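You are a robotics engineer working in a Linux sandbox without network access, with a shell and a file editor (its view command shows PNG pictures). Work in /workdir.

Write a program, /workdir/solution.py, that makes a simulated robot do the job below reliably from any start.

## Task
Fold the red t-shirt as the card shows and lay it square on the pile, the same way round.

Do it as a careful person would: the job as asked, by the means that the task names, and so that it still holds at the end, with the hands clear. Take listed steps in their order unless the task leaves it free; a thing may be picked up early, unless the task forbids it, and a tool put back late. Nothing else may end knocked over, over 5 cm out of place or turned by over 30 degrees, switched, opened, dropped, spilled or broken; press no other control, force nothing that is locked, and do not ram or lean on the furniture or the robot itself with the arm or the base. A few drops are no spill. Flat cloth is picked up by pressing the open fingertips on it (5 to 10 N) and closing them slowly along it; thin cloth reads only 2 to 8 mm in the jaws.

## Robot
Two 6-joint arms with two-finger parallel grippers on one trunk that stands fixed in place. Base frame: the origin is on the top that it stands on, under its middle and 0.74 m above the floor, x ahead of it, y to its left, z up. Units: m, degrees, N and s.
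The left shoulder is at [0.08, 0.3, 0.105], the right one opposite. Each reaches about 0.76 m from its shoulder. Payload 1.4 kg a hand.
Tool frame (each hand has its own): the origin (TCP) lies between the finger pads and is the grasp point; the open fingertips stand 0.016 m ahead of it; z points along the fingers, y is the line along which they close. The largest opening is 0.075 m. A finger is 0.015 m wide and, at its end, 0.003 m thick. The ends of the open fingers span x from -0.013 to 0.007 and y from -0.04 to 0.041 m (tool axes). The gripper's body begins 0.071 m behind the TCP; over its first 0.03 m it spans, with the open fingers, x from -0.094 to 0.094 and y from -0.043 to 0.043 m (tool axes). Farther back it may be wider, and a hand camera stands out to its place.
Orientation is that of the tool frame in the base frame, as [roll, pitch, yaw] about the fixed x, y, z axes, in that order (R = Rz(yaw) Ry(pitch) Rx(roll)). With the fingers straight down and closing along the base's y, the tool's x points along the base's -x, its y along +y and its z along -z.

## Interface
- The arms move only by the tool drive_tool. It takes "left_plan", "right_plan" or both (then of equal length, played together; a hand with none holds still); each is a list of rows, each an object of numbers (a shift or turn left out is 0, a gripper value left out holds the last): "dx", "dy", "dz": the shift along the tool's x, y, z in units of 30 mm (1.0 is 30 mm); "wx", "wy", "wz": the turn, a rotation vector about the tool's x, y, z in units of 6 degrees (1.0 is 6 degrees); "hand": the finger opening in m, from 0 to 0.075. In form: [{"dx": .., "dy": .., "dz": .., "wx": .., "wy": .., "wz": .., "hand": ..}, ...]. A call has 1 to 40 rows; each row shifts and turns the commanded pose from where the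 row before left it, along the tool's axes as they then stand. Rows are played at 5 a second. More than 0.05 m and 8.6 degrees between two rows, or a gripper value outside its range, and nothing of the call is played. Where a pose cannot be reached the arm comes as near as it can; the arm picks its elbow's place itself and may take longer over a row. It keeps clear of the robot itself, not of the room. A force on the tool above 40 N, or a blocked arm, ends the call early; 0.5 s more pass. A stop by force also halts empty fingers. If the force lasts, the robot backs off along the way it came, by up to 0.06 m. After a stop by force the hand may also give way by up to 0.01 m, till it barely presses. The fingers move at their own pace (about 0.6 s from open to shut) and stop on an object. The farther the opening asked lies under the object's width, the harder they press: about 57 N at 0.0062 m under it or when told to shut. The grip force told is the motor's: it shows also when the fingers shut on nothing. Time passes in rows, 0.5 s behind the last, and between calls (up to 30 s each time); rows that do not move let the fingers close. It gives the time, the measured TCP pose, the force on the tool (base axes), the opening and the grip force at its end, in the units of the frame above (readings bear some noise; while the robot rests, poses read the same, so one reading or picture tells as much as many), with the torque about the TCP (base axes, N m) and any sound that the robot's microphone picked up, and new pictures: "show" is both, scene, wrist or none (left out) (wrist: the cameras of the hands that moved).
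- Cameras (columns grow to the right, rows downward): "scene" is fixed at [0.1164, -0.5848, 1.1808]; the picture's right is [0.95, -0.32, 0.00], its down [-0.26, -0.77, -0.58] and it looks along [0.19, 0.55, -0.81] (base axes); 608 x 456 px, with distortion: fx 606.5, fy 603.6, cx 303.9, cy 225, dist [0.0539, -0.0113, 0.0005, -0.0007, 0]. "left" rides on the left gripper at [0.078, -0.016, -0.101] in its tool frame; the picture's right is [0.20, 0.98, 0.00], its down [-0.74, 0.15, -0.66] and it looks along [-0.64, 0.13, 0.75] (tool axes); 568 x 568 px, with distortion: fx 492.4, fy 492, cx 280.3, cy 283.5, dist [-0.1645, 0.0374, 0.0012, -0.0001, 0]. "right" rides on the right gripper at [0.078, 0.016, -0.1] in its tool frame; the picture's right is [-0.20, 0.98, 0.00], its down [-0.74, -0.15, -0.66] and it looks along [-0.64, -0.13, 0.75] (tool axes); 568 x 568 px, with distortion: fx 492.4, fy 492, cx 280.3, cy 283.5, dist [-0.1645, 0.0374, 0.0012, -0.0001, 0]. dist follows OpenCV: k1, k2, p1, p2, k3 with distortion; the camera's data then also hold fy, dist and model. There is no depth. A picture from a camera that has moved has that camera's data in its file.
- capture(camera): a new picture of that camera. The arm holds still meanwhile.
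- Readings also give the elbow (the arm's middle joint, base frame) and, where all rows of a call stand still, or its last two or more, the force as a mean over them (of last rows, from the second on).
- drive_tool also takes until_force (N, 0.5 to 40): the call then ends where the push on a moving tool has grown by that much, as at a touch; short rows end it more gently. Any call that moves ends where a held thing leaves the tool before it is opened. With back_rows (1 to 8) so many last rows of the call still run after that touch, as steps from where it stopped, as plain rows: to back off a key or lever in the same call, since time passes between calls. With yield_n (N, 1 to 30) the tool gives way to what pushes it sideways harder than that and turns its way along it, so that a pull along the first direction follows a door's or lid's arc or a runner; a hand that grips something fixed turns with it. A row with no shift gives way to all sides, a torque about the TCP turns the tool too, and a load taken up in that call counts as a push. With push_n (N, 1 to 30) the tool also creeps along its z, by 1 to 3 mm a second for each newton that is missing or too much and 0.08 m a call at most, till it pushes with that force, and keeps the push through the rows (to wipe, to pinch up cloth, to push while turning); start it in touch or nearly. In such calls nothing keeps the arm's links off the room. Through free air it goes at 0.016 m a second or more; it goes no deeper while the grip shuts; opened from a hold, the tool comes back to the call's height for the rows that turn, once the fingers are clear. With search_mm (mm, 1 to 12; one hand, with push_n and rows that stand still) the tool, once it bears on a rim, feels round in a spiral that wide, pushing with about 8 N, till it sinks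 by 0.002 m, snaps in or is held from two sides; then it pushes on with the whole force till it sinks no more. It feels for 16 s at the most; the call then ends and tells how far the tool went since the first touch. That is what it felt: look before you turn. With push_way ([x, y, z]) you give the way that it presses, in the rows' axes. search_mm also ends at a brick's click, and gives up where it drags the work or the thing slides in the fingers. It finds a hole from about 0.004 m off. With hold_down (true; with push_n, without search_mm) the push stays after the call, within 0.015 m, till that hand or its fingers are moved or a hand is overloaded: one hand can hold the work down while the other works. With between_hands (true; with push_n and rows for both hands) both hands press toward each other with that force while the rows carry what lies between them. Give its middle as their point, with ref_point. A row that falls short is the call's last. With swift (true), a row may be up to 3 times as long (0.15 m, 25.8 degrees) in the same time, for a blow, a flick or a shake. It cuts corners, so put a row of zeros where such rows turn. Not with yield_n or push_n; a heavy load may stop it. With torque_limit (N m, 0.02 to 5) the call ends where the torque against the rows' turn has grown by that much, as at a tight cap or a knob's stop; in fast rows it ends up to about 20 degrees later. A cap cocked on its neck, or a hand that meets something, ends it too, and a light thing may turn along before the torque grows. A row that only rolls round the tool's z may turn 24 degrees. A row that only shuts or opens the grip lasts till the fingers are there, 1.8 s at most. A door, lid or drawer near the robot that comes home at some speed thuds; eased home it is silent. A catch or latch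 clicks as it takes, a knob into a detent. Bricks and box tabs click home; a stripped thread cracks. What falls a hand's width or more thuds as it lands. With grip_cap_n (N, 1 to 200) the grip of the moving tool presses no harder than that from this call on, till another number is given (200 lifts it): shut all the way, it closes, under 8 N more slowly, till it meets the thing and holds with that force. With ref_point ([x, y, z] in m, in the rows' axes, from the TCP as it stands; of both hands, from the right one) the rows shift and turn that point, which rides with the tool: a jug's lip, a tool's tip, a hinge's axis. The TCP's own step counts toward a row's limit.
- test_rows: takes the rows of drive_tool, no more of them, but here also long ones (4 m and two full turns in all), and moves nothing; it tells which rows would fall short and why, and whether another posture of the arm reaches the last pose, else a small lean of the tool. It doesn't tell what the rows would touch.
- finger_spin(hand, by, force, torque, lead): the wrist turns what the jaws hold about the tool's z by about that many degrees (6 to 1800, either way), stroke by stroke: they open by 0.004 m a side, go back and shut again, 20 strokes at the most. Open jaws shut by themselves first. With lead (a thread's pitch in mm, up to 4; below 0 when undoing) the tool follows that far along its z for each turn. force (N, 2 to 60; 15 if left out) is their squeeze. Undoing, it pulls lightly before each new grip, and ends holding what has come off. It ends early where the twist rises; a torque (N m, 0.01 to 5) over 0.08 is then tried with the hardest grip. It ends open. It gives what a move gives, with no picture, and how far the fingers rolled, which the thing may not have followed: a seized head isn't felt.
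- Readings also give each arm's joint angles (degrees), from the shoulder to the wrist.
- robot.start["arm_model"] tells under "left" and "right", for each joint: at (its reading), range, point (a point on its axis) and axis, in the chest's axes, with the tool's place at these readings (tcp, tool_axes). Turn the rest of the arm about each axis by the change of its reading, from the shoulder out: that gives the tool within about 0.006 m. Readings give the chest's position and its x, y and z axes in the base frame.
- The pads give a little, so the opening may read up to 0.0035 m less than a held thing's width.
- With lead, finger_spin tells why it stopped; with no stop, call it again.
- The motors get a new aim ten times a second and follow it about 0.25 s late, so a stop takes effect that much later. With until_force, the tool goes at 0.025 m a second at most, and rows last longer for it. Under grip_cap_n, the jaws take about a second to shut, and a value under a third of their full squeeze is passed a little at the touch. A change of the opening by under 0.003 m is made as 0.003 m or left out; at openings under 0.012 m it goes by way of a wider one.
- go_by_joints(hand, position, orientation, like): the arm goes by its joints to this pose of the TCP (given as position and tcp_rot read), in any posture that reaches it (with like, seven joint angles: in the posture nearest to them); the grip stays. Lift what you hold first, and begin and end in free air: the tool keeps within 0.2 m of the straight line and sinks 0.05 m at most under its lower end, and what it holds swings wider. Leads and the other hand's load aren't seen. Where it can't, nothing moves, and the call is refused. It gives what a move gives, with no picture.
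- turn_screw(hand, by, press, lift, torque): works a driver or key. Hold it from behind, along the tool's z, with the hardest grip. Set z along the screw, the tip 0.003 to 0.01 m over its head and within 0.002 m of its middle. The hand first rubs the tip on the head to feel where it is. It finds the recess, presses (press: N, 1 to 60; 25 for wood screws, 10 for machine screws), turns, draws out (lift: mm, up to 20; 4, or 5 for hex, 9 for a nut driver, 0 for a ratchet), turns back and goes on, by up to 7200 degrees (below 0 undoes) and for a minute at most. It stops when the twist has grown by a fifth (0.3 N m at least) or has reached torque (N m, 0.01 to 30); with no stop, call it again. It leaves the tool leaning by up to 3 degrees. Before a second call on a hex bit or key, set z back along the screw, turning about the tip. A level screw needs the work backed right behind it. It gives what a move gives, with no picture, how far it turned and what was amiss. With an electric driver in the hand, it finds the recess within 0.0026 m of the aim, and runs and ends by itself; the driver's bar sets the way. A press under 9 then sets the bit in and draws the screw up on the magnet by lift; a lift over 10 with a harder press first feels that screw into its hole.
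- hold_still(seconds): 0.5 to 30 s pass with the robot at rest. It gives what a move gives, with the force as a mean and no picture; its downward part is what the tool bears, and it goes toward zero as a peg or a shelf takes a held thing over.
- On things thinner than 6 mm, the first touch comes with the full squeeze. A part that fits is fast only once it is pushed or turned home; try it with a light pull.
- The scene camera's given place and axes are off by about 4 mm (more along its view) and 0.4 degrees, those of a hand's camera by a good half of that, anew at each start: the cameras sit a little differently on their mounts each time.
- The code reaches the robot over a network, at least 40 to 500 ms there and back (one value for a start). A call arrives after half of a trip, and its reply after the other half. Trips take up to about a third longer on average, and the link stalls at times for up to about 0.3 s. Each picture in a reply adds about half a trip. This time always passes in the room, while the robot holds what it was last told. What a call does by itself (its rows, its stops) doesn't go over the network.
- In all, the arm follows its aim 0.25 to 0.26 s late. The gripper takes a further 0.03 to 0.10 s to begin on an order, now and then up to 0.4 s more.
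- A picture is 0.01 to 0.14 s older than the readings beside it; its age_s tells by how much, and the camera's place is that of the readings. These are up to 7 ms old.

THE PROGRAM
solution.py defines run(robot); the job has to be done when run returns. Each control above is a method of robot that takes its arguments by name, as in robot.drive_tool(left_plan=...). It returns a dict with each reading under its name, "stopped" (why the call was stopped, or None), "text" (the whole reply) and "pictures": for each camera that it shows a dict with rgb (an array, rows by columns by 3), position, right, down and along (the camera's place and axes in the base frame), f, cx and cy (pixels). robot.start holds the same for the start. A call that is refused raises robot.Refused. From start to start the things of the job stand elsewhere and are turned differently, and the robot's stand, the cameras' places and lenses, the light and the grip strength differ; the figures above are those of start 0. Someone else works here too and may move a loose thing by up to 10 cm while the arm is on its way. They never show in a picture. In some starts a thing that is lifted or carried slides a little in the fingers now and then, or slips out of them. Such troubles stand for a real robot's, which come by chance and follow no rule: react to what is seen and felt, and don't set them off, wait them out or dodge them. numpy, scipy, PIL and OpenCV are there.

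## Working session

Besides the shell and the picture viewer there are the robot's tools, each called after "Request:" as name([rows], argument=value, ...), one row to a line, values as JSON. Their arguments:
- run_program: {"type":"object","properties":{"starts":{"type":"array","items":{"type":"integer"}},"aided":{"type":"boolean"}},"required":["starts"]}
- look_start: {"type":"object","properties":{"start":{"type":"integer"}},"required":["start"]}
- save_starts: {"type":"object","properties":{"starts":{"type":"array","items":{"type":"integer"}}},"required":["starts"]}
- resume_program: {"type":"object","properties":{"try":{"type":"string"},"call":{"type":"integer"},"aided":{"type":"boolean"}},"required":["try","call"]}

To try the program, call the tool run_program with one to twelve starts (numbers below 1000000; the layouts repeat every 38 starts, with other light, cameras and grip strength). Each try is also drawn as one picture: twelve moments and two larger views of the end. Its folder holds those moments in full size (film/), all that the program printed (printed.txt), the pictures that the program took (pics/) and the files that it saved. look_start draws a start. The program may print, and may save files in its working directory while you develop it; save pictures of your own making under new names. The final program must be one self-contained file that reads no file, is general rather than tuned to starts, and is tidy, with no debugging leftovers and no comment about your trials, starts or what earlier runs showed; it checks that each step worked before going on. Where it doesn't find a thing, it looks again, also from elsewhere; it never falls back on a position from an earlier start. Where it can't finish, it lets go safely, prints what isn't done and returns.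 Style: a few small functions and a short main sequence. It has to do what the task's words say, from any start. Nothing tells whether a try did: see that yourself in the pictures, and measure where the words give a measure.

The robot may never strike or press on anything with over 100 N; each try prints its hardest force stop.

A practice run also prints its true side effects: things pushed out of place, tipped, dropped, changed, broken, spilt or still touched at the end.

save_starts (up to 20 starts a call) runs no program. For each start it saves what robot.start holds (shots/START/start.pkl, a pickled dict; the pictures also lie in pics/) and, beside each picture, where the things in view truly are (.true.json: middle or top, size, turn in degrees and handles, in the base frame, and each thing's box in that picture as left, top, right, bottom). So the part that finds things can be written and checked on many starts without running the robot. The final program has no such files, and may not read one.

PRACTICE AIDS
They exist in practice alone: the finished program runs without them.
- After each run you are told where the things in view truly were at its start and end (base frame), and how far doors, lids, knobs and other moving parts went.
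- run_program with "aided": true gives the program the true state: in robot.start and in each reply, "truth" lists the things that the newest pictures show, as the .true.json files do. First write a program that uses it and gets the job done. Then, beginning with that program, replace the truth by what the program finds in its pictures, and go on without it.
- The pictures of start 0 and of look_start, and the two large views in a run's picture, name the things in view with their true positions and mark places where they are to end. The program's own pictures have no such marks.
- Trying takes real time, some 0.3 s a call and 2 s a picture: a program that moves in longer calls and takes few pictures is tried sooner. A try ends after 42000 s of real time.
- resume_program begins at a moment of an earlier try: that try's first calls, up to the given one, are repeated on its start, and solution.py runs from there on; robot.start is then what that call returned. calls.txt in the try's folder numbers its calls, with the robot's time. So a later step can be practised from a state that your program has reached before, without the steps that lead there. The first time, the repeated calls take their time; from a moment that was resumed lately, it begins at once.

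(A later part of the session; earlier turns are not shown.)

```bash
cd /workdir/dev; cat parts/d_room.py parts/f_shirt.py harness.py x_percept.py ld.py
```

```text
# -------------------------------------------------------------------------------------------------------- room

PILE_SIZE, PILE_TOP, LOW_THING, CARD_HEIGHT = (0.22, 0.18), 0.042, 0.09, 0.27
PILE_OUTLINE = [(-0.104, 0.081), (-0.104, -0.081), (0.092, -0.081), (0.106, -0.05), (0.095, -0.025), (0.092, 0),
                (0.095, 0.025), (0.106, 0.05), (0.092, 0.081), (-0.104, 0.081)]


def cloud(views, pairs):
    """The places in space of the matched spots."""
    points = []
    for i, j, a, b in pairs:
        a, b, base = unit(a @ views[i]["axes"].T), unit(b @ views[j]["axes"].T), views[j]["eye"] - views[i]["eye"]
        normal = np.cross(a, b)
        sine = norm(normal) + 1e-9
        far_a, far_b = [dot(np.cross(base, ray), normal) / sine ** 2 for ray in (b, a)]
        good = (np.abs(normal @ base) < 0.004 * far_a * sine) & (sine > 0.08) & (far_a > 0.1) & (far_b > 0.1)
        points.append(views[i]["eye"] + a[good] * far_a[good, None])
    points = np.concatenate(points)
    return points[cKDTree(points).query_ball_point(points, 0.025, return_length=True) > 7]


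def table_test(views, shirt):
    """A test for the colour that the table has round the shirt, in each hand's camera."""
    ring, colour = (-0.07 < shirt.depth) & (shirt.depth < -0.03), {}
    for hand in HANDS:
        charts = [from_above(view, np.dstack([*tints(view, 2), view["unhidden"] & ~is_red(view)]), 0)[ring]
                  for view in views if view["hand"] == hand]
        colour[hand] = np.median(np.concatenate([chart[chart[:, 3] > 0.99, :3] for chart in charts]), 0)

    def is_table(view):
        red, blue, green = [tint - usual for tint, usual in zip(tints(view, 2), colour[view["hand"]])]
        return (np.abs(red) < 0.15) & (np.abs(blue) < 0.25) & (green > -1.0)

    return is_table


def card_heights(points):
    """A chart of the standing card, a tent whose front is the steep plane that most points lie on."""
    points = points[points[:, 2] < CARD_HEIGHT]
    if len(points) < 50:
        return np.zeros(CELLS.shape[:2])
    a, b, c = points[np.random.default_rng(0).integers(len(points), size=(3, 300))]
    normals = unit(np.cross(b - a, c - a))
    on = (np.abs(normals @ points.T - dot(normals, a)[:, None]) < 0.008) & (np.abs(np.abs(normals[:, 2:]) - 0.35) < 0.2)
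    front = points[on[on.sum(1).argmax()]]
    if len(front) < 50:
        return np.zeros(CELLS.shape[:2])
    normal = np.linalg.svd(front - front.mean(0), full_matrices=False)[2][-1]
    normal *= np.sign(normal[2])
    run = normal[2] / norm(normal[:2])
    foot = np.r_[(front.mean(0) + unit(level(normal)) * run * front[:, 2].mean())[:2], bearing(-normal)]
    left, right = np.percentile(local(foot, front)[:, 1], [0.5, 99.5]) + [-0.035, 0.035]
    x, y, _ = np.moveaxis(local(foot, CELLS), -1, 0)
    heights = np.clip(CARD_HEIGHT - (np.abs(x - CARD_HEIGHT * run) - 0.01) / run, 0, CARD_HEIGHT)
    return heights * ((left < y) & (y < right))


class Room:
    """Charts of the distance to anything but free table (clear) and of the height of what stands on it."""

    def __init__(self, views, pairs):
        shirt = Shape(views, is_red, 0.01, doubt=0.2)
        yes, no = votes(views, table_test(views, shirt), 0)
        points = cloud(views, pairs)
        card = card_heights(points[(points[:, 2] > 0.01) & (at(shirt.depth, points) < -0.03)])
        x, y = CELLS[..., 0], np.abs(CELLS[..., 1])
        robot = (np.hypot(x, y) < 0.05) | ((x < 0.1) & (np.abs(y - 0.3) < 0.1))
        free = ((yes > no + 0.5) | (shirt.depth > -0.03)) & (card == 0) & ~robot
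        self.free = largest(depth_in(depth_in(free) > 0.02) > -0.02, shirt.mask + 1e-6)
        hull = cv2.convexHull(cv2.findNonZero(self.free.astype(np.uint8)))
        table = cv2.fillPoly(np.zeros(x.shape, np.uint8), [hull], 1) > 0
        things = table & ~self.free & (no > 1) & (depth_in(robot) < -0.03) & (depth_in(card > 0) < -0.02)
        self.fixed = np.maximum(card, LOW_THING * (things & (Shape(views, is_blue, 0.02, doubt=1).depth < -0.06)))
        self.height, self.clear, self.pile = self.fixed, depth_in(self.free), None

    def set_pile(self, pile):
        under = (np.abs(local(pile, CELLS)[..., :2]) < np.divide(PILE_SIZE, 2)).all(-1)
        self.height, self.clear = np.maximum(self.fixed, PILE_TOP * under), depth_in(self.free & ~under)
        self.pile = pile

    def crowding(self, points, margin):
        """Cost of points that have less than margin of free table round them, summed over the last axis."""
        return ((np.clip(margin - at(self.clear, points), 0, 0.12) / 0.025) ** 2).sum(-1)

    def headroom(self, centres):
        """How far the balls of a hand and its forearm stay above what stands on the table."""
        reach_out = RADII[4:21, None, None] * toward(np.arange(0, 360, 90.0)).astype(np.float32) * 0.7
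        below = at(self.height, centres[..., 4:21, None, :] + reach_out).max(-1)
        return (centres[..., 4:21, 2] - RADII[4:21] - below).min(-1)


# ------------------------------------------------------------------------------------------- the shirt's shapes

# Length, half the body's width, half the folded width, and how much cloth a pinch at an edge takes.
LENGTH, BODY, STRIP, BITE = 0.44, 0.155, 0.09, 0.022
NECK = np.array([(-0.04, -0.135), (-0.012, -0.07), (0, -0.056), (-0.013, -0.035), (-0.016, 0),
                 (-0.013, 0.035), (0, 0.056), (-0.012, 0.07), (-0.04, 0.135)])
HALF_FOLDED = np.array([(-0.185, -0.145), (-0.192, -0.185), (-0.11, -0.23), (-0.044, -0.135), (0, -0.056), (-0.016, 0),
                        (0, 0.056), (-0.017, STRIP), (-LENGTH, STRIP), (-LENGTH, -0.14), (-0.185, -0.145)])


def sided(outline, side):
    """An outline of a shirt whose left side (1) is folded in, for either side."""
    return (np.array(outline) * [1, side])[::side]


def end_of(depth, half_width):
    """The outline of a square end at the origin, with its two sides."""
    return [(depth, half_width), (0, half_width), (0, -half_width), (depth, -half_width)]


def flat_frames(shirt, near):
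    """Poses of the hem and of the collar of a shirt that lies spread out, with a pleat at most."""
    hem, miss = shirt.fit(end_of(0.17, BODY), near, (0.06, 0.06, 20))
    length = shirt.extreme(hem, (1, 0), y=(-0.08, 0.08))[0]
    collar, neck_miss = shirt.fit(NECK, shifted(hem, length), (0.012, 0.015, 8))
    return hem, collar, miss, neck_miss, length


def half_frames(shirt, side):
    """A half-folded shirt's pose, going by its folded edge, and the pose of its collar."""
    pose, miss = shirt.fit(sided(HALF_FOLDED, side))
    pose = shirt.fit(sided([(-0.04, STRIP), (-LENGTH, STRIP), (-LENGTH, 0)], side), pose, (0.02, 0.02, 5))[0]
    top = shirt.extreme(pose, (1, 0), y=(-0.08, 0.08))[0]
    collar, neck_miss = shirt.fit(sided(NECK[:-2], side), shifted(pose, top), (0.012, 0.03, 12))
    return pose, collar, miss, neck_miss




# ==== development harness (not part of the final program) ====
import os as _os, pickle as _pickle, sys as _sys, time as _time, traceback as _tb
_KNOWN = {h + '_' + k for h in HANDS for k in ('position', 'tcp_rot', 'contact_force', 'mean force', 'ft_torque', 'opening', 'grasp_force', 'joint angles', 'elbow')} | {'time_s', 'chest position', 'chest axes'}
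_LOG = []; _FILE = [None]; _STATE = {}
def note(*a):
    if _FILE[0] is None: _FILE[0] = open('notes.txt', 'w')
    print(*[np.round(x, 3).tolist() if isinstance(x, (np.ndarray, float, np.floating)) else x for x in a], file=_FILE[0], flush=True)
def _pack(v): return {**v, 'rgb': cv2.imencode('.png', v['rgb'])[1], 'unhidden': None}
class Spy:
    def __init__(s, robot): s.r = robot; s.start = robot.start; s.Refused = robot.Refused; s.n = 0
    def drive_tool(s, **k):
        f = _sys._getframe(2); names = []
        while f and len(names) < 4:
            if not f.f_code.co_name.startswith(('<', '_')): names.append(f.f_code.co_name)
            f = f.f_back
        if names[0] in _STATE.get('scene', ()): k['show'] = 'both' if k['show'] == 'wrist' else 'scene'
        t = _time.time(); r = s.r.drive_tool(**k); s.n += 1; A = _STATE['arms']; A.reply = r
        hands = [h for h in HANDS if h + '_plan' in k]
        extra = [l[:220] for l in r['text'].split('\n') if l and l.split(':')[0].strip() not in _KNOWN and 'joints allow' not in l and 'so far' not in l]
        note('#%d' % s.n, '<'.join(names[:3]), 't=%.0f real=%.0f rows=%d%s' % (r['time_s'], _time.time() - t, len(k[hands[0] + '_plan']), 'S' * k['swift']),
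             *['%s%s e%s F%s o%.4f' % (h[0], np.round(A.pose(h)[0] * 1e3).astype(int).tolist(), np.round((A.pose(h)[0] - posed(h, A.q[h], A.errors[h])[0]) * 1e3).astype(int).tolist(), np.round(r[h + '_contact_force']).astype(int).tolist(), r[h + '_opening']) for h in hands], *extra)
        if extra: print('#%d' % s.n, names[:2], *[e[:150] for e in extra])
        _LOG.append(dict(n=s.n, names=names, time=r['time_s'], truth=r.get('truth'), pics={c: _pack(A.view(c) if c in HANDS else p) for c, p in r['pictures'].items()},
                         tips={h: A.pose(h) for h in HANDS}, state=_pickle.dumps({a: getattr(A, a) for a in ('q', 'sent', 'way', 'push', 'errors')})))
        return r
_init = Arms.__init__
def _spied(s, robot): _STATE['arms'] = s; _init(s, Spy(robot))
Arms.__init__ = _spied
def save():
    A = _STATE['arms']
    _pickle.dump(dict(log=_LOG, unhidden=A.unhidden, errors=A.errors, **{k: v for k, v in _STATE.items() if k != 'arms'}), open('log.pkl', 'wb'))
def start_no(): return int(_os.getcwd().split('start')[-1].split('_')[0])
def resumed(robot, run):
    A = Arms(robot); D = _pickle.load(open(f'/workdir/runs/{run}/log.pkl', 'rb'))
    e = min(D['log'], key=lambda l: abs(l['time'] - robot.start['time_s'])); print('resumed at', e['n'], e['names'], e['time'], robot.start['time_s'])
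    for k, v in _pickle.loads(e['state']).items(): setattr(A, k, v)
    A.unhidden = D['unhidden']; A.robot.n = e['n']; return A, D
def run(robot):
    _sys.path.insert(0, '/workdir/dev'); import troom, plan as old
    n = start_no(); arms = Arms(robot); _STATE['scene'] = ()
    try:
        arms.park(); t = _time.process_time(); views, pairs = calibrate(arms); note('cpu', _time.process_time() - t, *arms.errors.values())
        room = troom.true_room(n); room['height'][room['height'] > 0.095] = 0.27; c = troom.LY[n % 38]['folded blue t-shirt']['centre']
        hand = HANDS[c[1] < 0]; arms.tour(hand, old.view_poses(room, hand, np.r_[c[:2], 0.04]))
    finally: save()
import sys,pickle,time,glob; sys.path.insert(0,'/workdir/dev')
exec(''.join(open(f).read() for f in sorted(glob.glob('/workdir/dev/parts/*.py'))))
from util import mont
import troom
def load(run):
    D=pickle.load(open(f'/workdir/runs/{run}/log.pkl','rb'));return D
def unpack(D,v):
    v={**v,'rgb':cv2.imdecode(v['rgb'],-1)}
    if 'hand' in v: v['eye'],v['axes']=camera_pose(v,D['errors'][v['hand']]);v['unhidden']=D['unhidden'][v['hand']]
    return v
def tours(D,name,k=1): return [unpack(D,v) for l in D['log'] if l['names'][0]=='tour' and name in l['names'][k:] for c,v in l['pics'].items() if c in HANDS]
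def oldview(v): return {**v,'eye':np.array(v['position']),'axes':np.array([v['right'],v['down'],v['along']]).T,'unhidden':v['free']}
def photo(views,z=0.004,power=4):
    t=w=0
    for v in views:
        d=np.minimum(cv2.distanceTransform(np.pad(v['unhidden'].astype(np.uint8),1),cv2.DIST_L2,3)[1:-1,1:-1],150)/150
        k=from_above(v,d,z)[...,None]**power;t=t+from_above(v,v['rgb'],z)*k;w=w+k
    return (t/(w+1e-9)).astype(np.uint8)
def paint(im,polys=(),dots=(),crop=(0.66,0.02,0.5,-0.34),scale=1.25,masks=()):
    im=cv2.resize(im,None,fx=scale,fy=scale,interpolation=cv2.INTER_AREA if scale<1 else cv2.INTER_LINEAR);f=lambda P:((CORNER-np.asarray(P)[...,1::-1])/CELL*scale+(scale-1)/2).round().astype(np.int32)
    cols=[(255,255,0),(0,255,255),(0,255,0),(255,0,255),(255,255,255)]
    for m,c in zip(masks,cols[::-1]): cv2.polylines(im,cv2.findContours(cv2.resize(m.astype(np.uint8),im.shape[1::-1],interpolation=0),cv2.RETR_LIST,cv2.CHAIN_APPROX_NONE)[0],True,c)
    for k,P in enumerate(polys): cv2.polylines(im,[np.ascontiguousarray(f(P))],False,cols[k%5])
    for p in dots: cv2.circle(im,tuple(map(int,f(p))),2,(0,0,255),-1)
    (c0,r0),(c1,r1)=f(np.array([[crop[0],crop[2]],[crop[1],crop[3]]]));return im[max(r0,0):r1,max(c0,0):c1]
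```

```bash
cd /workdir/dev; cat plan.py
```

```text
from lib import *
LENGTH,BODY,STRIP,BITE=0.44,0.16,0.09,0.022
RES=0.005;X0,Y0=0.85,0.85;SHAPE=(200,340)
def V(*a): return np.array(a+(0,)*(3-len(a)),float)
def toward(deg): return heading(np.radians(deg))
def wrap(a): return (a+180)%360-180
def norm(v): return np.linalg.norm(v,axis=-1)
def bearing(v): return np.degrees(np.arctan2(v[...,1],v[...,0]))
def other(h): return HANDS[h=='left']
def at(M,p):
    return M[np.clip(((X0-p[...,0])/RES+.5).astype(int),0,M.shape[0]-1),np.clip(((Y0-p[...,1])/RES+.5).astype(int),0,M.shape[1]-1)]
def put(pose,P):
    """points of a frame (x, y, angle) in the base frame"""
    P=np.asarray(P,float);P=np.concatenate([P,np.zeros(P.shape[:-1]+(3-P.shape[-1],))],-1)
    g=np.asarray(pose,float).reshape(np.shape(pose)[:-1]+(1,)*(P.ndim-1)+(3,));c,s=np.cos(np.radians(g[...,2])),np.sin(np.radians(g[...,2]))
    return np.stack([g[...,0]+c*P[...,0]-s*P[...,1],g[...,1]+s*P[...,0]+c*P[...,1],P[...,2]+0*c],-1)
def off_line(p,a,b):
    d=b-a;return norm(p-a-d*np.clip(dot(p-a,d)/(dot(d,d)+1e-9),0,1)[...,None])
def excess(x,scale): return (np.maximum(x,0)/scale)**3
def strain1(h,p):
    b=BASE[h][:2];r=norm(p[...,:2]-b);z=np.minimum(p[...,2],0.2)
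    return excess(r-0.45-0.5*z,0.075)+excess(0.2+z/4-r,0.03)+excess(0.16-off_line(np.zeros(2),b,p[...,:2]),0.03)
def strain(P):
    l,r=P[...,0,:2],P[...,1,:2];a,b=BASE['left'][:2],BASE['right'][:2]
    apart=np.minimum(off_line(l,b,r),off_line(r,a,l))
    side=lambda p,q,s:np.sign((q-p)[...,0]*(s-p)[...,1]-(q-p)[...,1]*(s-p)[...,0])
    crossed=(side(a,l,b)!=side(a,l,r))&(side(b,r,a)!=side(b,r,l))
    return (strain1('left',P[...,0,:])+strain1('right',P[...,1,:])+excess(np.minimum(0.22,norm(l-r))-apart,0.035)+50*crossed).max(-1)
def either(P): return np.minimum(strain(P),strain(P[...,::-1,:]))
PLACES=np.stack(np.meshgrid(np.arange(.1,.56,.015),np.arange(-.39,.40,.015),np.arange(-180,180,7.5)),-1).reshape(-1,3)
def crowding(room,P,margin=0.03): return (np.clip(margin-at(room['clear'],P),0,0.12)/0.025)**2
LEANS=np.array([(a,b) for a in range(-40,100,8) for b in(-36,-24,-12,0,12,24,36)],float)
def postures(room,h,P,yaw,wish,slack,scoop):
    off=np.arange(-slack,slack+1,15.);spin=np.r_[off,off+180][:,None];a=np.unwrap(bearing(P-BASE[h]),period=360)
    rel=np.unwrap(yaw,period=360)-a;rel=wrap(rel[1]+spin)+rel-rel[1];held=np.clip(rel,-105,105)
    tilt=toward(a-90)[:,None]*LEANS[:,:1]+toward(a)[:,None]*LEANS[:,1:]
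    R=turn(tilt,1)@tool(a+held)[:,:,None]
    R[:,1]=turn(np.cross(-UP,scoop),1)@tool(yaw[1]+spin,np.linspace(-44,44,len(LEANS)))
    care=np.where(P[:,2]<0.1,4,0.5)+8*(np.arange(len(P))==1)
    c=(1-dot(R[...,2],wish[:,None]))*care[:,None]+((rel-held)**2*care/4000+(np.r_[off,off][:,None]/30)**2/len(P))[...,None]
    return rated(room,h,P,R,c)
def rated(room,h,P,R,c):
    q,m=ik(h,P[:,None],R);B=balls(h,q).astype(np.float32);body=B[...,4:21,:]
    over=(body[...,2]-RADII[4:21]-at(room['height'],body)).min(-1)
    return R,B,c+excess(12-m,5)+excess(0.03-selfgap(B),0.012)+np.minimum(excess(0.02-over,0.01),20),q[...,5]
def smoothest(R,B,c,roll):
    z=R[...,2];total,back=c[:,0],[]
    for k in range(1,c.shape[1]):
        t=total[:,None]+20*np.abs(1-z[:,k]@np.swapaxes(z[:,k-1],1,2))**1.5+100*(np.abs(roll[:,k,:,None]-roll[:,k-1,None])>120);back.append(t.argmin(-1));total=t.min(-1)+c[:,k]
    s,l=np.unravel_index(total.argmin(),total.shape);L=[l]
    for b in back[::-1]: L.insert(0,b[s,L[0]])
    k=(s,np.arange(len(L)),L);return R[k],B[k],k
def plan(room,hands,P,yaw,lean=0.45,slack=15,scoop=np.zeros(3)):
    """P: K x hands x 3, yaw: K x hands (direction of tool x)"""
    lean=lean*unit((P[-1]-P[-2])*[1,1,0]) if np.isscalar(lean) else lean
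    out=P[-1]+0.03*unit(UP+lean)+0.006*unit(lean);P=np.r_[[P[0]+0.08*UP],P,[out,out+0.07*UP]];yaw=np.r_[yaw[:1],yaw,yaw[-1:],yaw[-1:]]
    wish=-UP+0*P;wish[-4:-1]-=lean;wish[:2]+=unit(scoop)*np.tan(np.radians(norm(scoop)))[...,None]
    if len(hands)==2:
        d=(P[:,::-1]-P)*[1,1,0];wish=wish+unit(d)*np.clip((0.24-norm(d))*3.5,0,0.45)[...,None]
    return choose(P,[postures(room,h,P[:,i],yaw[:,i],unit(wish[:,i]),slack,(scoop+0*P[0])[i]) for i,h in enumerate(hands)])
def choose(P,O):
    S=[smoothest(*o) for o in O];clash=lambda a,b:excess(0.03-gap(a,b),0.012)
    if len(O)==2:
        for i in(0,1,0):
            if clash(S[0][1],S[1][1]).sum()>0.1: R,B,c,roll=O[i];S[i]=smoothest(R,B,c+clash(B,S[1-i][1][:,None]),roll)
    c=sum(o[2][s[2]] for o,s in zip(O,S))+(clash(S[0][1],S[1][1]) if len(O)==2 else 0)
    return c,P,np.stack([s[0] for s in S],1)
def arc(a,b,rise=0.42,n=6):
    t=np.linspace(0,np.pi,n+1).reshape((-1,)+(1,)*a.ndim)
    return a+(b-a)*(0.5*t/np.pi+0.25*(1-np.cos(t)))+UP*rise*norm(b-a)[...,None]*np.sin(t)
# shirt frame: x from the hem to the collar (collar's top at 0), y to the left
def side_fold(s):
    a=np.array([V(-LENGTH+.015,s*(BODY-.012)),V(-.125,s*.225)]);return arc(a,a*[1,-1,1]+V(0,2*s*STRIP))
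def hem_fold():
    a=np.array([V(-LENGTH+.012,.072),V(-LENGTH+.012,-.072)]);return arc(a,a*[0,1,1]+V(-.03,0,.018))
def lay_path(length,pleat=0,drag=0.05):
    """(distance behind the end point, height) of a hand that lays a hanging cloth"""
    top=length-pleat+drag;low=0.1+pleat/2
    mid=[(low,length-(top-low)*0.9),(low-0.02,0.06)] if pleat else [(top-0.55*length,0.45*length)]
    return np.array([(top,length+0.06),(top,length-0.015),(top/2+mid[0][0]/2,length/2+mid[0][1]/2-0.005)]+mid+[(0.04,0.03),(0,0.007)])
def first_fold(s):
    p=lay_path(STRIP+0.24)-[(0,0.03)]*(np.arange(6)==0)[:,None];return np.array([[V(x,s*(STRIP-d),z) for x in(-LENGTH+BITE,-.017-BITE)] for d,z in p])
def half_outline(s):
    return np.array([(x,s*y) for x,y in[(-LENGTH,STRIP),(-.33,STRIP),(-.2,STRIP),(-.1,STRIP),(-.02,STRIP),(0,0),(-.04,-.14),(-.11,-.24),(-.19,-.19),(-.3,-BODY),(-LENGTH,-BODY),(-LENGTH,-.03)]])
def round_pole(x0,x1,w):
    """cost of a cloth rectangle that would lie on the pole"""
    a=np.radians(PLACES[:,2]);x=-PLACES[:,0]*np.cos(a)-PLACES[:,1]*np.sin(a);y=PLACES[:,0]*np.sin(a)-PLACES[:,1]*np.cos(a)
    return excess(0.08-np.hypot(x-np.clip(x,x0,x1),y-np.clip(y,-w,w)),0.015)
def strip_costs(room,s,order):
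    lay=put(PLACES,first_fold(s)[[0,-2,-1]][:,::order]);fold=put(PLACES,side_fold(-s)[[0,-1]])
    return [crowding(room,put(PLACES,half_outline(s)),0.02).sum(-1)*2+round_pole(-LENGTH,0,STRIP)+6*crowding(room,fold[:,0],0.04).sum(-1),strain(lay),either(fold),0.4*either(put(PLACES,hem_fold()[::3]))]
def either_plan(room,P,yaw,lean=0.45,slack=15):
    k=1 if strain(P)<strain(P[:,::-1]) else -1
    return plan(room,HANDS,P[:,::k],np.full(P.shape[:2],yaw),lean,slack)
def strip_places(room):
    out={}
    for s in(1,-1):
        order=-s;c=sum(strip_costs(room,s,order));k=np.argsort(c)[:16]
        c=c[k]+[0.3*either_plan(room,put(g,hem_fold()),g[2]+90,0.3,15)[0].sum() for g in PLACES[k]];out[s,order]=(c.min(),PLACES[k[c.argmin()]])
    return out
def hang_path(x_end,length,w,pleat=0):
    return np.array([[V(x_end+d,y,z) for y in(w/2,-w/2)] for d,z in lay_path(length,pleat)])
def flat_place(room):
    best=[]
    for pleat in(.08,.13):
        hem=pleat-LENGTH;path=hang_path(hem+BITE,LENGTH-BITE,.28,pleat)
        soft=[(0,.056),(0,-.056),(-.044,.145),(-.044,-.145),(hem,BODY),(hem,-BODY)]
        c=strain(put(PLACES,path[[0,-2,-1]]))+crowding(room,put(PLACES,soft),0.02).sum(-1)*0.5+round_pole(hem,0,BODY)+pleat*20
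        c+=crowding(room,put(PLACES,[(-.15,.22),(-.15,-.22)]),0).sum(-1)*0.1
        nxt=[]
        for (s,o),(cost,_) in room['strips'].items():
            P=put(PLACES,[(hem+.012,-s*STRIP),(-.04,-s*STRIP)][::o]);nxt.append(cost+2*strain(P[:,None])+crowding(room,P,0.06).sum(-1))
        c+=np.min(nxt,0);k=c.argmin();best.append((c[k],PLACES[k],pleat,put(PLACES[k],path)))
    return min(best,key=lambda b:b[0])
def open_place(room,w,length):
    best=[]
    for order in(1,):
        path=hang_path(-length,length,w)[:,::order];hem=put(PLACES,[(0,BODY),(0,-BODY)])
        c=strain(put(PLACES,path[[0,-2,-1]]))+crowding(room,hem,0.07).sum(-1)+2*either(hem[:,None])+round_pole(-length,0,w/2)+3*crowding(room,put(PLACES,path[-1]),0.05).sum(-1)
        c+=crowding(room,put(PLACES,[(-length*a,y) for a in(.2,.5,.8) for y in(-.15,-.05,.05,.15)]),0).sum(-1)
        k=c.argmin();best.append((c[k],PLACES[k],put(PLACES[k],path)))
    return min(best,key=lambda b:b[0])
HALF=np.array([(-.015,0),(0,.056),(-.044,.145),(-.11,.248),(-.192,.2),(-.185,BODY),(-LENGTH,BODY)]);TEE=np.r_[HALF,HALF[:0:-1]*[1,-1]]

def glide(a,b,n):
    """n steps between two pairs of points that turn as a rigid pair; the pair keeps its left hand on the left"""
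    t=np.linspace(0,1,n+2)[1:-1,None];u,v=a[0]-a[1],b[0]-b[1];f,g=wrap(bearing(u)-90)+90,wrap(bearing(v)-90)+90
    m=a.mean(0)+(b-a).mean(0)*t;d=toward(f+(g-f)*t[:,0])*(norm(u)+(norm(v)-norm(u))*t)/2
    return np.stack([m+d,m-d],1)
def turning(P): return np.unwrap(bearing(P[:,0]-P[:,1]),period=360)[:,None]+np.zeros(2)
def flip_plan(room,g,P0,target,bite=0.04,lean=0.6):
    """P0: pinches at the collar end (left, right); the packet ends face up at target"""
    L=0.22-bite;s=-np.sign(dot(P0[0]-P0[1],toward(g[2]+90)));w=norm(P0[0]-P0[1])
    down=put(target,[[V(.11-bite-d*L,k*s*w/2,h*L+e) for k in(1,-1)] for d,h,e in((1.15,1,.03),(1.15,1,-.005),(.75,.76,0),(.38,.46,0),(.1,.15,.006),(0,0,.012))])
    up=[P0-toward(g[2])*d*L+UP*h for d,h in((.25,.1),(.7,L+.03))]
    P=np.r_[[P0],up,glide(up[-1],down[0],1),down]
    return plan(room,HANDS,P,turning(P),lean,15)
def carry_plan(room,g,P0,target,z,x=0.03,tip=8,rest=0):
    """P0: side pinches (left, right); the packet ends at target with its underside at z"""
    s=np.sign(dot(P0[0]-P0[1],toward(g[2]+90)));w=norm(P0[0]-P0[1])-0.024
    down=put(target,[[V(x-d,k*s*w/2,z+h) for k in(1,-1)] for d,h in((.025,.085),(.02,.05),(0,.014))])
    up=P0.mean(0)*[1,1,0]+unit(P0-P0.mean(0))*w/2+UP*(z+.085)
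    P=np.r_[[P0],[up],glide(up,down[0],2),down]
    return plan(room,HANDS,P,turning(P)-90,0.6*unit(P[-1]-P[-1,::-1]),0,tip*unit(P0[::-1]-P0))
MOUNT={h:(V(.081,-.016*SIDE[h],-.117),unit(np.array([-.45,.1*SIDE[h],.88]))) for h in HANDS}
def view_poses(room,h,target,dist=0.4,n=3):
    """joint angles from which the hand's camera looks down on target, from n directions"""
    off,a,spin=[x.ravel() for x in np.meshgrid([0,8,16,24,32,40],np.arange(0,360,30),np.arange(0,360,15))]
    mount,ray=MOUNT[h];R=turn(toward(a),off)@tool(spin)@turn(unit(np.cross(ray,UP)),np.degrees(np.arccos(ray[2])))
    eye=target-dist*(R@ray);q,m=ik(h,eye-R@mount,R);B=balls(h,q)
    c=off/10+excess(8-m,2)+excess(.04-selfgap(B),.01)+excess(.04-(B[...,:21,2]-RADII[:21]-at(room['height'],B[...,:21,:])).min(-1),.01);out=[]
    for _ in range(n): k=c.argmin();out.append(q[k]);c+=4*np.exp(-(norm(eye-eye[k])/.12)**2)
    return out

def roll_plan(room,g,P0,target,z,x=0.02,way=1,high=0.19,verbose=False):
    s=np.sign(dot(P0[0]-P0[1],toward(g[2]+90)));w=norm(P0[0]-P0[1])-0.024;side=s*np.array([1,-1])
    a,b=wrap(g[2]+90*s-90)+90,wrap(target[2]-90*s-90)+90;start,end=put(g,V(x)),put(target,V(x));mid=np.r_[(start+end)[:2]/2,0];mid[0]=max(mid[0],.33)
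    mid=mid if norm(end-start)<0.15 else V(.36,.1*np.sign(target[1]))
    C=np.array([start,start,start+.08*UP,(start+mid)/2+.14*UP]+[mid+high*UP]*5+[(mid+end)/2+(z+.11)*UP,end+(z+.06)*UP,end+(z+.018)*UP,end+(z+.035)*UP,end+(z+.1)*UP])
    t=np.r_[0,0,0,0,0,.25,.5,.75,np.ones(6)];F=turn(toward(a+(b-a)/2),way*180*t)@turn(UP,g[2])
    P=C[:,None]+(F[:,None]@(side[:,None]*V(0,w/2))[...,None])[...,0];P[1]=P0;P[0]=P0+.08*UP;P[-2:]+=0.03*unit(P[-1]-C[-1])
    bend,twist,lag=[v.ravel() for v in np.meshgrid(np.arange(8,160,16.),np.arange(-60,61,15.),[-20,0,20.])];first=np.arange(-45,46,15.);O=[]
    for i,h in enumerate(HANDS):
        G=turn([0,1,0],lag)@turn([-side[i],0,0],bend)@turn([0,1,0],twist)
        R=F[None,:,None]@G@tool(np.array([0.,180]))[:,None,None]
        c=((twist-first[:,None,None])/40)**2+(lag/25)**2+np.sin(np.pi*t)[:,None]*((bend-90)/40)**2+0.3*((bend-90)/60)**2
        c[:,1]+=50*((bend>8)|(lag!=0)|(twist!=first[:,None]));c[:,0]+=((bend-8)/20)**2
        R,B,k,roll=rated(room,h,P[:,i],R,0);O.append((np.repeat(R,7,0),np.repeat(B,7,0),np.repeat(k,7,0)+np.tile(c,(2,1,1)),np.repeat(roll,7,0)))
        if verbose: k=smoothest(*O[-1])[2];print(h,first[k[0]%7],*['%d/%d/%d'%(bend[l],twist[l],lag[l]) for l in k[2]])
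    return choose(P,O)
```

```bash
cd /workdir/dev; cat job.py see.py
```

```text
from see import *
import troom
OPT={}
def survey(A,z=0.004):
    q=A.quiet;A.quiet=True;V=[]
    A.go({**PARK,'lo':0.075,'ro':0.075},tag='park',show='scene')
    for h in HANDS:
        for v in VIEWS[:3]: A.go({h:mirror(h,v)},tag='view',show='wrist');V.append(A.view(h))
        A.go({h:PARK[h]},tag='park')
    A.quiet=q;A.save();return silhouette(V,z)
def truth(A):
    for l in A.log[::-1]:
        t=thing(l[1]) if l[1].get('truth') and l[1]['pictures'] else None
        if t: print('   truth',*[np.round(np.array(x)*1000).astype(int).tolist() for x in t['own_corners']+[t['neck']]],t['lies_open'],t['top_z']); return np.array(t['own_corners']+[t['neck']])
class Failed(Exception): pass
def step(hands,P,R,**k): return {**{h:(P[i],R[i]) for i,h in enumerate(hands)},**k}
def jaws(hands,o): return {h[0]+'o':o for h in hands}
def pinch(A,hands,P,R,o=0.036,force=6,slide=0):
    A.go({**{h:A.solve(h,P[0,i],R[0,i])[0] for i,h in enumerate(hands)},**jaws(hands,o)},tag='hover',show='wrist')
    A.go(step(hands,P[1]+0.03*UP,R[1],v=0.2),step(hands,P[1]+0.002*UP,R[1],n=2),step(hands,P[1],R[1],n=1,press=force),tag='down',show='wrist')
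    if np.any(slide):
        A.go(*[step(hands,P[1]+slide*f,R[1],n=2,press=force,**jaws(hands,max(o*(1-f),0.014))) for f in(1/3,2/3,1)],tag='slide')
    A.go(jaws(hands,0),step(hands,P[1]+slide+0.02*UP,R[1],n=2),tag='close',show='wrist')
    return all(A.last[h+'_opening']>0.001 for h in hands)
def follow(A,hands,P,R,v=0.15,tag='move',show='scene'): A.go(*[step(hands,p,r,v=v,w=60) for p,r in zip(P,R)],tag=tag,show=show)
def let_go(A,hands,P,R,o=0.02):
    A.go(jaws(hands,o),step(hands,P[-2],R[-2],v=.08),step(hands,P[-1],R[-1]),tag='let go',show='wrist')
def span(A): return norm(A.tip('left')-A.tip('right'))
def checked(c,P,R):
    print('   plan %.1f'%c.sum(),c.round(0).astype(int) if c.sum()>25 else '')
    if c.max()>150: raise Failed('plan')
    return P,R
def narrowed(P,w):
    m=P.mean(-2,keepdims=True);return m+unit(P-m)*w/2
def tighten(A,P,R,w,step=0.015,lag=0.012):
    A.quiet=True
    for w in np.arange(w,w+0.16,step):
        follow(A,HANDS,[narrowed(P,w)],[R],0.2,'taut','none')
        if w-span(A)>lag: break
    A.quiet=False;print('   taut %.3f %.3f'%(w,span(A)));return span(A)
def shake(A,P,R):
    n=np.cross(UP,unit(P[0]-P[1]))
    A.go(*[step(HANDS,P+0.055*k*n,R,n=1) for k in(1,-1,1,-1,1,-1,0)],{'n':5},tag='shake',show='scene')
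def hang_and_lay(A,room,P0,yaw0,path,o=0.036,slack=15,least=0):
    """pinch at P0, lift, and lay along path; yaw0 is the fingers' heading at the pinch"""
    w=norm(path[0,0]-path[0,1]);w0=min(norm(P0[0]-P0[1]),w)
    P=np.r_[[P0],[narrowed(0.65*P0*[1,1,0]+0.35*path[0]*[1,1,0]+0.5*path[0,0,2]*UP,w0)],path];a=np.unwrap(bearing(P[:,0]-P[:,1]),period=360)
    P,R=checked(*plan(room,HANDS,P,yaw0+(a-a[0])[:,None],0.45,slack))
    pinch(A,HANDS,P,R,o);w0=max(w0,w-0.08) if not least else 0.3
    follow(A,HANDS,[P[2],narrowed(P[3],w0)],R[2:4],0.2,'lift','none');w=tighten(A,P[3],R[3],w0+0.015,0.025 if least else 0.015)
    if w<least:
        follow(A,HANDS,[narrowed(P[3],w-0.03)],R[3:4],0.2,'slack');shake(A,narrowed(P[3],w-0.03),R[3]);w=tighten(A,P[3],R[3],w,0.02)
    P=narrowed(P,w-0.002);follow(A,HANDS,P[3:4],R[3:4],0.1,'hang');follow(A,HANDS,P[4:5],R[4:5],0.1,'touch')
    follow(A,HANDS,P[5:-2],R[5:-2],0.13,'lay');let_go(A,HANDS,P,R)
def ordered(P0,*more):
    k=1 if strain(P0[None])<strain(P0[None,::-1]) else -1
    return [x[::k] for x in(P0,)+more]
def open_by_tips(A,room,P0,out):
    c,g,path=open_place(room,0.44,0.28);path[0,:,2]=0.4;P0,out=ordered(P0,out)
    hang_and_lay(A,room,P0,bearing(out),path,0.045,45,0.41)
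def snap(seen,p,n):
    t=np.arange(-0.03,0.03,0.001);inside=sample(seen['depth'],p+t[:,None]*n)>0
    return p+t[inside.argmax()]*n if inside.any() else p
def lay_by_hem(A,room,seen,hem):
    n=toward(hem[2]);P0,=ordered(np.array([snap(seen,p,n)+0.01*n for p in put(hem,[(0,.13),(0,-.13)])]))
    c,g,pleat,path=flat_place(room);print('   flat %.0f'%c,g.round(2),pleat)
    hang_and_lay(A,room,P0,np.full(2,hem[2]+90),narrowed(path,0.26));return g,pleat
def turn_over(A,room,seen,hem,collar,sides):
    best=[];edge=OPT['shoulder']
    for (s,o),(cost,place) in room['strips'].items():
        if -s not in sides: continue
        n,m=toward(hem[2]),-toward(collar[2]-s*20*edge)
        P0=np.array([snap(seen,put(hem,V(0,-s*STRIP)),n)+0.01*n,snap(seen,put(collar,V(-.017,-s*STRIP)),m)+(0.01 if edge else 0.02)*m])[::o]
        best.append((cost+2*strain(P0[None])+crowding(room,P0,0.04).sum(),s,o,P0,place))
    c,s,o,P0,place=min(best,key=lambda b:b[0]);print('   first %.0f'%c,s,o,place.round(2))
    hang_and_lay(A,room,P0,np.array([hem[2]+90,collar[2]+(90-s*15)*edge])[::o],put(place,first_fold(s))[:,::o]);return place,s
def fold_first(A,room,seen,g,pleat):
    collar,c1=find(seen,COLLAR,g);hem,c2=find(seen,HEM,np.r_[put(g,V(pleat-LENGTH))[:2],g[2]]);print('   collar',collar.round(3),'%.1f'%(c1*1e3),'hem',hem.round(3),'%.1f'%(c2*1e3))
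    return turn_over(A,room,seen,hem,collar,(1,-1))
def extreme(seen,g,direction,zone=lambda p:p[:,0]<1):
    p=(put((0,0,-g[2]),rim(seen['mask'])-g[:2]));p=p[zone(p)];return p[dot(p,V(*direction)).argmax()]
def shifted(g,x,y=0): return np.r_[put(g,V(x,y))[:2],g[2]]
def half_frame(seen,g,s):
    g,c=find(seen,[(-.185,-s*BODY),(-.192,-s*.2),(-.11,-s*.248),(-.044,-s*.145),(0,-s*.056),(-.016,0),(0,s*.056),(-.017,s*STRIP),(-LENGTH,s*STRIP),(-LENGTH,-s*BODY),(-.185,-s*BODY)][::s],g)
    g[:]=find(seen,[(-.04,s*STRIP),(-LENGTH,s*STRIP),(-LENGTH,0)][::s],g,0.025)[0]
    hem=extreme(seen,g,(-1,-s),lambda p:p[:,0]<-.3);cuff=extreme(seen,g,(.3,-s),lambda p:p[:,0]>-.25);print('   half',g.round(3),'%.1f'%(c*1e3),hem.round(3)[:2],cuff.round(3)[:2],extreme(seen,g,(1,0)).round(3)[:2]);return g,hem,cuff
def fold_again(A,room,seen,g,s):
    g,hem,cuff=half_frame(seen,g,s);collar,c=find(seen,COLLAR[:-1] if s>0 else COLLAR[1:],g,0.04);print('   collar',collar.round(3),'%.1f'%(c*1e3))
    side=extreme(seen,g,(0,-s),lambda p:np.abs(p[:,0]+LENGTH-0.04)<0.02)[1]
    return turn_over(A,room,seen,shifted(g,-LENGTH,side+s*BODY),collar,(-s,))
def fold(A,room,edge,inward,land,v=0.1,lean=0.45,o=0.036):
    """edge points, their inward normals, and where the held points land"""
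    P=arc(edge+BITE*inward,land);P[0]=edge+0.01*inward;k=1 if strain(P)<strain(P[:,::-1]) else -1
    P,R=checked(*plan(room,HANDS,P[:,::k],np.tile(bearing(inward[::k])+90,(len(P),1)),lean,15))
    pinch(A,HANDS,P,R,o);follow(A,HANDS,P[2:5],R[2:5],v,'raise','both');follow(A,HANDS,P[5:-2],R[5:-2],v,'fold','both');let_go(A,HANDS,P,R)
def fold_second(A,room,seen,g,s):
    g,hem,cuff=half_frame(seen,g,s);n=toward(g[2]+s*np.array([90,90]));d=OPT['cuff']
    edge=np.array([snap(seen,p,m) for p,m in zip(put(g,[hem+V(.018),cuff+V(-d,s*d*.55)]),n)])
    a=put((0,0,-g[2]),edge+BITE*n-V(*g[:2]));land=a*[1,-1,1]+V(0,-s*(2*STRIP+0.004),.008)
    fold(A,room,edge,n,put(g,land),lean=OPT['lean']);return g
def fold_hem(A,room,seen,g):
    g,c=find(seen,[(-.04,STRIP),(-LENGTH,STRIP),(-LENGTH,-STRIP),(-.04,-STRIP)],g,0.04);end=lambda p:p[:,0]<-.3
    l,r,top=extreme(seen,g,(-1,1),end),extreme(seen,g,(-1,-1),end),extreme(seen,g,(1,0));print('   strip',g.round(3),'%.1f'%(c*1e3),l.round(3)[:2],r.round(3)[:2],top.round(3)[:2])
    n=toward(g[2]);a=np.array([l+V(0,-.022),r+V(0,.022)]);edge=np.array([snap(seen,p,n) for p in put(g,a)])
    fold(A,room,edge,np.array([n,n]),put(g,(a-a.mean(0))*[0,1,0]+V(top[0]-.025-BITE,0,.02)),0.13);return shifted(g,top[0]-.11)
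def flip(A,room,seen,g,target,o=0.06,inset=0.02):
    n=-toward(g[2]);P0,=ordered(np.array([snap(seen,p,n)+inset*n for p in put(g,[(.1,.066),(.1,-.066)])]))
    P,R=checked(*flip_plan(room,g,P0,target,inset+o/2-0.008))
    pinch(A,HANDS,P,R,o,8);follow(A,HANDS,P[2:6],R[2:6],.12,'lift','both');follow(A,HANDS,P[6:-2],R[6:-2],.09,'lay','both');let_go(A,HANDS,P,R,0.025)
def carry(A,room,seen,g,pile,short=0,x=0.03,o=0.046,inset=0.01,tip=8):
    edge=[extreme(seen,g,(0,s),lambda p:np.abs(p[:,0]-x)<0.012)[1]-s*inset for s in(1,-1)]
    P0,=ordered(put(g,[(x,e,0.001) for e in edge]));P,R=checked(*carry_plan(room,g,P0,shifted(pile,0,short),0.042,x,tip))
    pinch(A,HANDS,P,R,o,8);follow(A,HANDS,P[2:3],R[2:3],.1,'lift','both')
    follow(A,HANDS,P[3:6],R[3:6],.12,'carry','both');follow(A,HANDS,P[6:-2],R[6:-2],.06,'lay','both')
    if short:
        let_go(A,['right'],P[:,1:],R[:,1:],0.025);P=P[:,:1]-short*toward(pile[2]+90);follow(A,['left'],[P[-3]+0.004*UP,P[-3]],R[[-3,-3]],.05,'drag','both')
    let_go(A,HANDS[:P.shape[1]],P,R,0.025)
def look(A,room,h,target,z=0.004):
    V=[];A.go({**PARK,'lo':0.075,'ro':0.075},tag='park',show='scene')
    for q in view_poses(room,h,np.r_[target[:2],z]): A.go({h:q},tag='view',show='wrist');V.append(A.view(h))
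    A.go({h:PARK[h]},tag='park');truth(A);A.save();return silhouette(V,z)
def roll(A,room,seen,g,target,z,way,x=0.02,o=0.046,inset=0.01):
    edge=[extreme(seen,g,(0,s),lambda p:np.abs(p[:,0]-x)<0.012)[1]-s*inset for s in(1,-1)]
    P0,=ordered(put(g,[(x,e,0.001) for e in edge]));P,R=checked(*roll_plan(room,g,P0,target,z,x,way))
    pinch(A,HANDS,P,R,o,8);follow(A,HANDS,P[2:5],R[2:5],.1,'lift','both');follow(A,HANDS,P[5:7],R[5:7],.1,'roll','both');follow(A,HANDS,P[7:9],R[7:9],.1,'rolled','both')
    follow(A,HANDS,P[9:11],R[9:11],.1,'carry','both');follow(A,HANDS,P[11:-2],R[11:-2],.06,'lay','both');let_go(A,HANDS,P,R,0.025)
def packet(seen,g):
    g,c=find(seen,box(.22,.18),g);print('   packet',g.round(3),'%.1f'%(c*1e3),*[extreme(seen,g,d).round(3)[:2] for d in((1,0),(-1,0),(0,1),(0,-1))]);return g
def steer(A,room,h,g,target,spot,yaw,z=0.0,force=5,o=0.075):
    """press the open fingertips on the packet at spot and slide it from g to target"""
    t=np.linspace(0,1,5)[:,None];G=g+t*np.r_[(target-g)[:2],wrap(target[2]-g[2])]
    P=put(G,V(*spot,z))[:,None];P,R=checked(*plan(room,[h],P,G[:,2:]+yaw,0.0,0))
    A.go({h:A.solve(h,P[0,0],R[0,0])[0],**jaws([h],o)},tag='hover')
    A.go(step([h],P[1]+0.03*UP,R[1],v=0.2),step([h],P[1]+0.002*UP,R[1],n=2),step([h],P[1],R[1],n=1,press=force),tag='down',show='wrist')
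    A.go(*[step([h],p,r,v=.08,w=40,press=force) for p,r in zip(P[2:-2],R[2:-2])],tag='steer',show='both')
    A.go(step([h],P[-1],R[-3]),tag='up',show='wrist')
def climb(A,room,h,seen,g,pile,o=0.046,inset=0.01,high=0.11):
    edge=extreme(seen,g,(0,-1),lambda p:np.abs(p[:,0])<0.012)[1]+inset
    P=np.r_[put(g,[(0,edge,.001),(0,edge+.015,high)]),put(pile,[(0,.05,high),(0,.02,.075),(0,-.01,.06),(0,edge+.012,.056)])][:,None]
    P,R=checked(*plan(room,[h],P,np.full((len(P),1),pile[2]),0.0,0))
    pinch(A,[h],P,R,o,8);follow(A,[h],P[2:4],R[2:4],.1,'lift','both');follow(A,[h],P[4:-2],R[4:-2],.07,'drag','both');let_go(A,[h],P,R,0.025)
def side_edge(seen,g,s,x,inset=0.01): return put(g,V(x,extreme(seen,g,(0,s),lambda p:np.abs(p[:,0]-x)<0.012)[1]-s*inset,0.001))
def flip_side(A,room,seen,g,target,s=-1,x=(.07,-.075),o=0.046,lean=1.0):
    P0=np.array([side_edge(seen,g,s,a) for a in x])
    down=put(target,[[V(a,-s*(.07-d),z) for a in x] for d,z in((.2,.2),(.17,.16),(.11,.135),(.06,.085),(.02,.035),(0,.014))])
    P=np.r_[[P0],[P0-s*.03*toward(g[2]+90)+.1*UP],[P0-s*.03*toward(g[2]+90)+.2*UP],down]
    P,R=checked(*plan(room,HANDS,P,turning(P),lean,15))
    pinch(A,HANDS,P,R,o,8);follow(A,HANDS,P[2:5],R[2:5],.12,'lift','both');follow(A,HANDS,P[5:7],R[5:7],.1,'touch','scene');follow(A,HANDS,P[7:-2],R[7:-2],.1,'lay','both');let_go(A,HANDS,P,R,0.025)
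def climb(A,room,h,seen,g,pile,o=0.046,inset=0.01,high=0.15):
    P0=side_edge(seen,g,-1,0,inset)
    P=np.r_[[P0],put(g,[(0,-.04,high*.8)]),put(pile,[(0,.08,high),(0,0,high),(0,-.04,.115),(0,-.062,.08),(0,-.07,.062)])][:,None]
    P,R=checked(*plan(room,[h],P,np.full((len(P),1),pile[2]),0.0,0))
    pinch(A,[h],P,R,o,8);follow(A,[h],P[2:4],R[2:4],.1,'lift','both');follow(A,[h],P[4:5],R[4:5],.07,'climb','both');follow(A,[h],P[5:-2],R[5:-2],.07,'lay','both');let_go(A,[h],P,R,0.025)
def by_fold(A,room,h,seen,g,pile,flip,o=0.046,inset=0.01,z=0.042,lean=0.3,tip=0):
    P0=put(g,V(extreme(seen,g,(-1,0),lambda p:np.abs(p[:,1])<0.012)[0]+inset,0,0.001));n=toward(g[2])
    down=put(pile,[(x,0,z+e) for x,e in((.075,.23),(.06,.185),(0,.15),(-.045,.1),(-.075,.05),(-.092,.018))])
    P=np.r_[[P0,P0+.03*n+.1*UP,P0+.09*n+.2*UP,(P0+.09*n+down[0])*[.5,.5,0]+(z+.23)*UP],down][:,None]
    t=wrap(pile[2]+180*flip-g[2]);yaw=g[2]+90+t*np.r_[0,0,0,.5,np.ones(6)]
    P,R=checked(*plan(room,[h],P,yaw[:,None],lean,0,tip*n))
    pinch(A,[h],P,R,o,8);follow(A,[h],P[2:4],R[2:4],.12,'lift','both');follow(A,[h],P[4:6],R[4:6],.12,'carry','both');follow(A,[h],P[6:8],R[6:8],.08,'touch','both');follow(A,[h],P[8:-2],R[8:-2],.08,'lay','both');let_go(A,[h],P,R,0.03)
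def flip_end(A,room,seen,g,target,o=0.05,inset=0.012,lean=1.0,w=0.068):
    P0,=ordered(np.array([put(g,V(extreme(seen,g,(-1,0),lambda p:np.abs(p[:,1]-y)<0.008)[0]+inset,y,0.001)) for y in(w,-w)]));n=toward(g[2])
    s=np.sign(dot(P0[0]-P0[1],toward(g[2]+90)))
    down=put(target,[[V(d-.09,-s*y,z) for y in(w,-w)] for d,z in((.23,.23),(.2,.19),(.13,.155),(.07,.095),(.02,.035),(0,.014))])
    P=np.r_[[P0,P0+.03*n+.1*UP,P0+.06*n+.23*UP],down]
    P,R=checked(*plan(room,HANDS,P,turning(P),lean,15))
    pinch(A,HANDS,P,R,o,8);follow(A,HANDS,P[2:5],R[2:5],.12,'lift','both');follow(A,HANDS,P[5:7],R[5:7],.1,'touch','scene');follow(A,HANDS,P[7:-2],R[7:-2],.1,'lay','both');let_go(A,HANDS,P,R,0.025)
def climb(A,room,h,seen,g,pile,o=0.06,inset=0.018,high=0.12):
    P0=side_edge(seen,g,-1,0,inset)
    P=np.r_[[P0],put(g,[(0,-.05,high*.9)]),put(pile,[(0,.06,high),(0,-.02,high),(0,-.05,.095),(0,-.062,.075),(0,-.065,.064)])][:,None]
    P,R=checked(*plan(room,[h],P,np.full((len(P),1),pile[2]),0.0,0))
    pinch(A,[h],P,R,o,8);follow(A,[h],P[2:4],R[2:4],.1,'lift','both');follow(A,[h],P[4:5],R[4:5],.07,'climb','both');follow(A,[h],P[5:-2],R[5:-2],.07,'lay','both');let_go(A,[h],P,R,0.025)
from plan import *
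from scipy import ndimage
FINE=0.002
GRID=np.stack(np.meshgrid(X0-FINE*np.arange(475),Y0-FINE*np.arange(850),[0.],indexing='ij'),-1)[:,:,0].astype(np.float32)
def pixel(v,P):
    d=(P-v['position'])@np.array([v['right'],v['down'],v['along']]).T;x,y=d[...,0]/np.maximum(d[...,2],1e-3),d[...,1]/np.maximum(d[...,2],1e-3)
    k1,k2,p1,p2,_=v['dist'];r=np.minimum(x*x+y*y,1.2);g=1+k1*r+k2*r*r
    return np.stack([v['cx']+v['f']*(x*g+2*p1*x*y+p2*(r+2*x*x)),v['cy']+v['fy']*(y*g+p1*(r+2*y*y)+2*p2*x*y)],-1).astype(np.float32)
def from_above(v,image,z=0.004): return cv2.remap(image,pixel(v,GRID+z*UP),None,cv2.INTER_LINEAR)
def colours(v):
    rgb=cv2.GaussianBlur(v['rgb'],(0,0),0.8).astype(np.float32)+4
    return np.log(rgb[...,0]/rgb[...,1]),v['free']
def depth_in(mask,res=FINE):
    d=lambda m:np.maximum(cv2.distanceTransform(m.astype(np.uint8),cv2.DIST_L2,5)-.5,0)
    return (d(mask)-d(~mask))*res
def silhouette(views,z=0.004):
    yes=no=0
    for v in views:
        red,ok=colours(v);m=from_above(v,np.dstack([ok&(red>0.45),ok&(red<=0.45)]).astype(np.float32),z);yes=yes+m[...,0];no=no+m[...,1]
    red=largest(cv2.morphologyEx(((yes>0.5)&(no<0.5)).astype(np.uint8),cv2.MORPH_OPEN,np.ones((2,2))));mask=ndimage.binary_fill_holes(red)
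    return dict(mask=mask,holes=mask&(yes<0.5)&(no>0.5),depth=depth_in(mask),views=views)
def sample(M,P): return ndimage.map_coordinates(M,[(X0-P[...,0])/FINE,(Y0-P[...,1])/FINE],order=1,mode='nearest')
def along(corners,step=0.012):
    """points and outward normals along a polyline that runs anticlockwise"""
    C=put((0,0,0),corners);s=np.r_[0,np.cumsum(norm(np.diff(C,axis=0)))];t=np.arange(step/2,s[-1],step)
    f=lambda t:np.stack([np.interp(t,s,c) for c in C.T],-1)
    return f(t),np.cross(unit(f(t+step/2)-f(t-step/2)),UP)
def rim(mask):
    c=max(cv2.findContours(mask.astype(np.uint8),cv2.RETR_EXTERNAL,cv2.CHAIN_APPROX_NONE)[0],key=len)[:,0]
    return ndimage.gaussian_filter1d(np.c_[X0-FINE*c[:,1],Y0-FINE*c[:,0]],1.5,axis=0,mode='wrap')
def misfit(seen,poses,P,N,cap=0.012):
    e=sample(seen['depth'],put(poses,np.array([P-0.006*N,P+0.006*N])))-np.array([[0.006],[-0.006]])
    return np.minimum(np.abs(e),cap).mean((-1,-2))
def find(seen,outline,near=None,within=0.1):
    P,N=along(outline);C,M=along(rim(seen['mask']),0.01);k=np.linspace(0,len(P)-1,9).astype(int)[1:-1]
    a=(bearing(M)[:,None]-bearing(N[k])).ravel();G=np.c_[np.repeat(C[:,:2],len(k),0),a]
    G[:,:2]-=(turn(UP,a)@np.tile(P[k],(len(C),1))[...,None])[:,:2,0]
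    if near is not None: G=np.r_[[near],G[(norm(G[:,:2]-near[:2])<within)&(np.abs(wrap(G[:,2]-near[2]))<30)]]
    mid=P.mean(0);P=P-mid;G[:,:2]=put(G,mid)[:,:2];G=G[np.argsort(misfit(seen,G,P,N,0.02))[:12]]
    moves=np.stack(np.meshgrid(*[[0,-1,1]]*3),-1).reshape(-1,3)*[1,1,400]
    for step in np.repeat([.006,.003,.0015,.0007],4):
        T=G[:,None]+step*moves;c=misfit(seen,T,P,N);G=T[np.arange(len(G)),c.argmin(1)]
    g=G[c.min(1).argmin()];return np.r_[put(g,-mid)[:2],wrap(g[2])],c.min()
HEM=[(.11,BODY),(0,BODY),(0,-BODY),(.11,-BODY)]
COLLAR=[(-.04,-.135),(-.012,-.07),(0,-.056),(-.013,-.035),(-.016,0),(-.013,.035),(0,.056),(-.012,.07),(-.04,.135)]
def box(a,b): return [(a/2,-b/2),(a/2,b/2),(-a/2,b/2),(-a/2,-b/2),(a/2,-b/2)]
```

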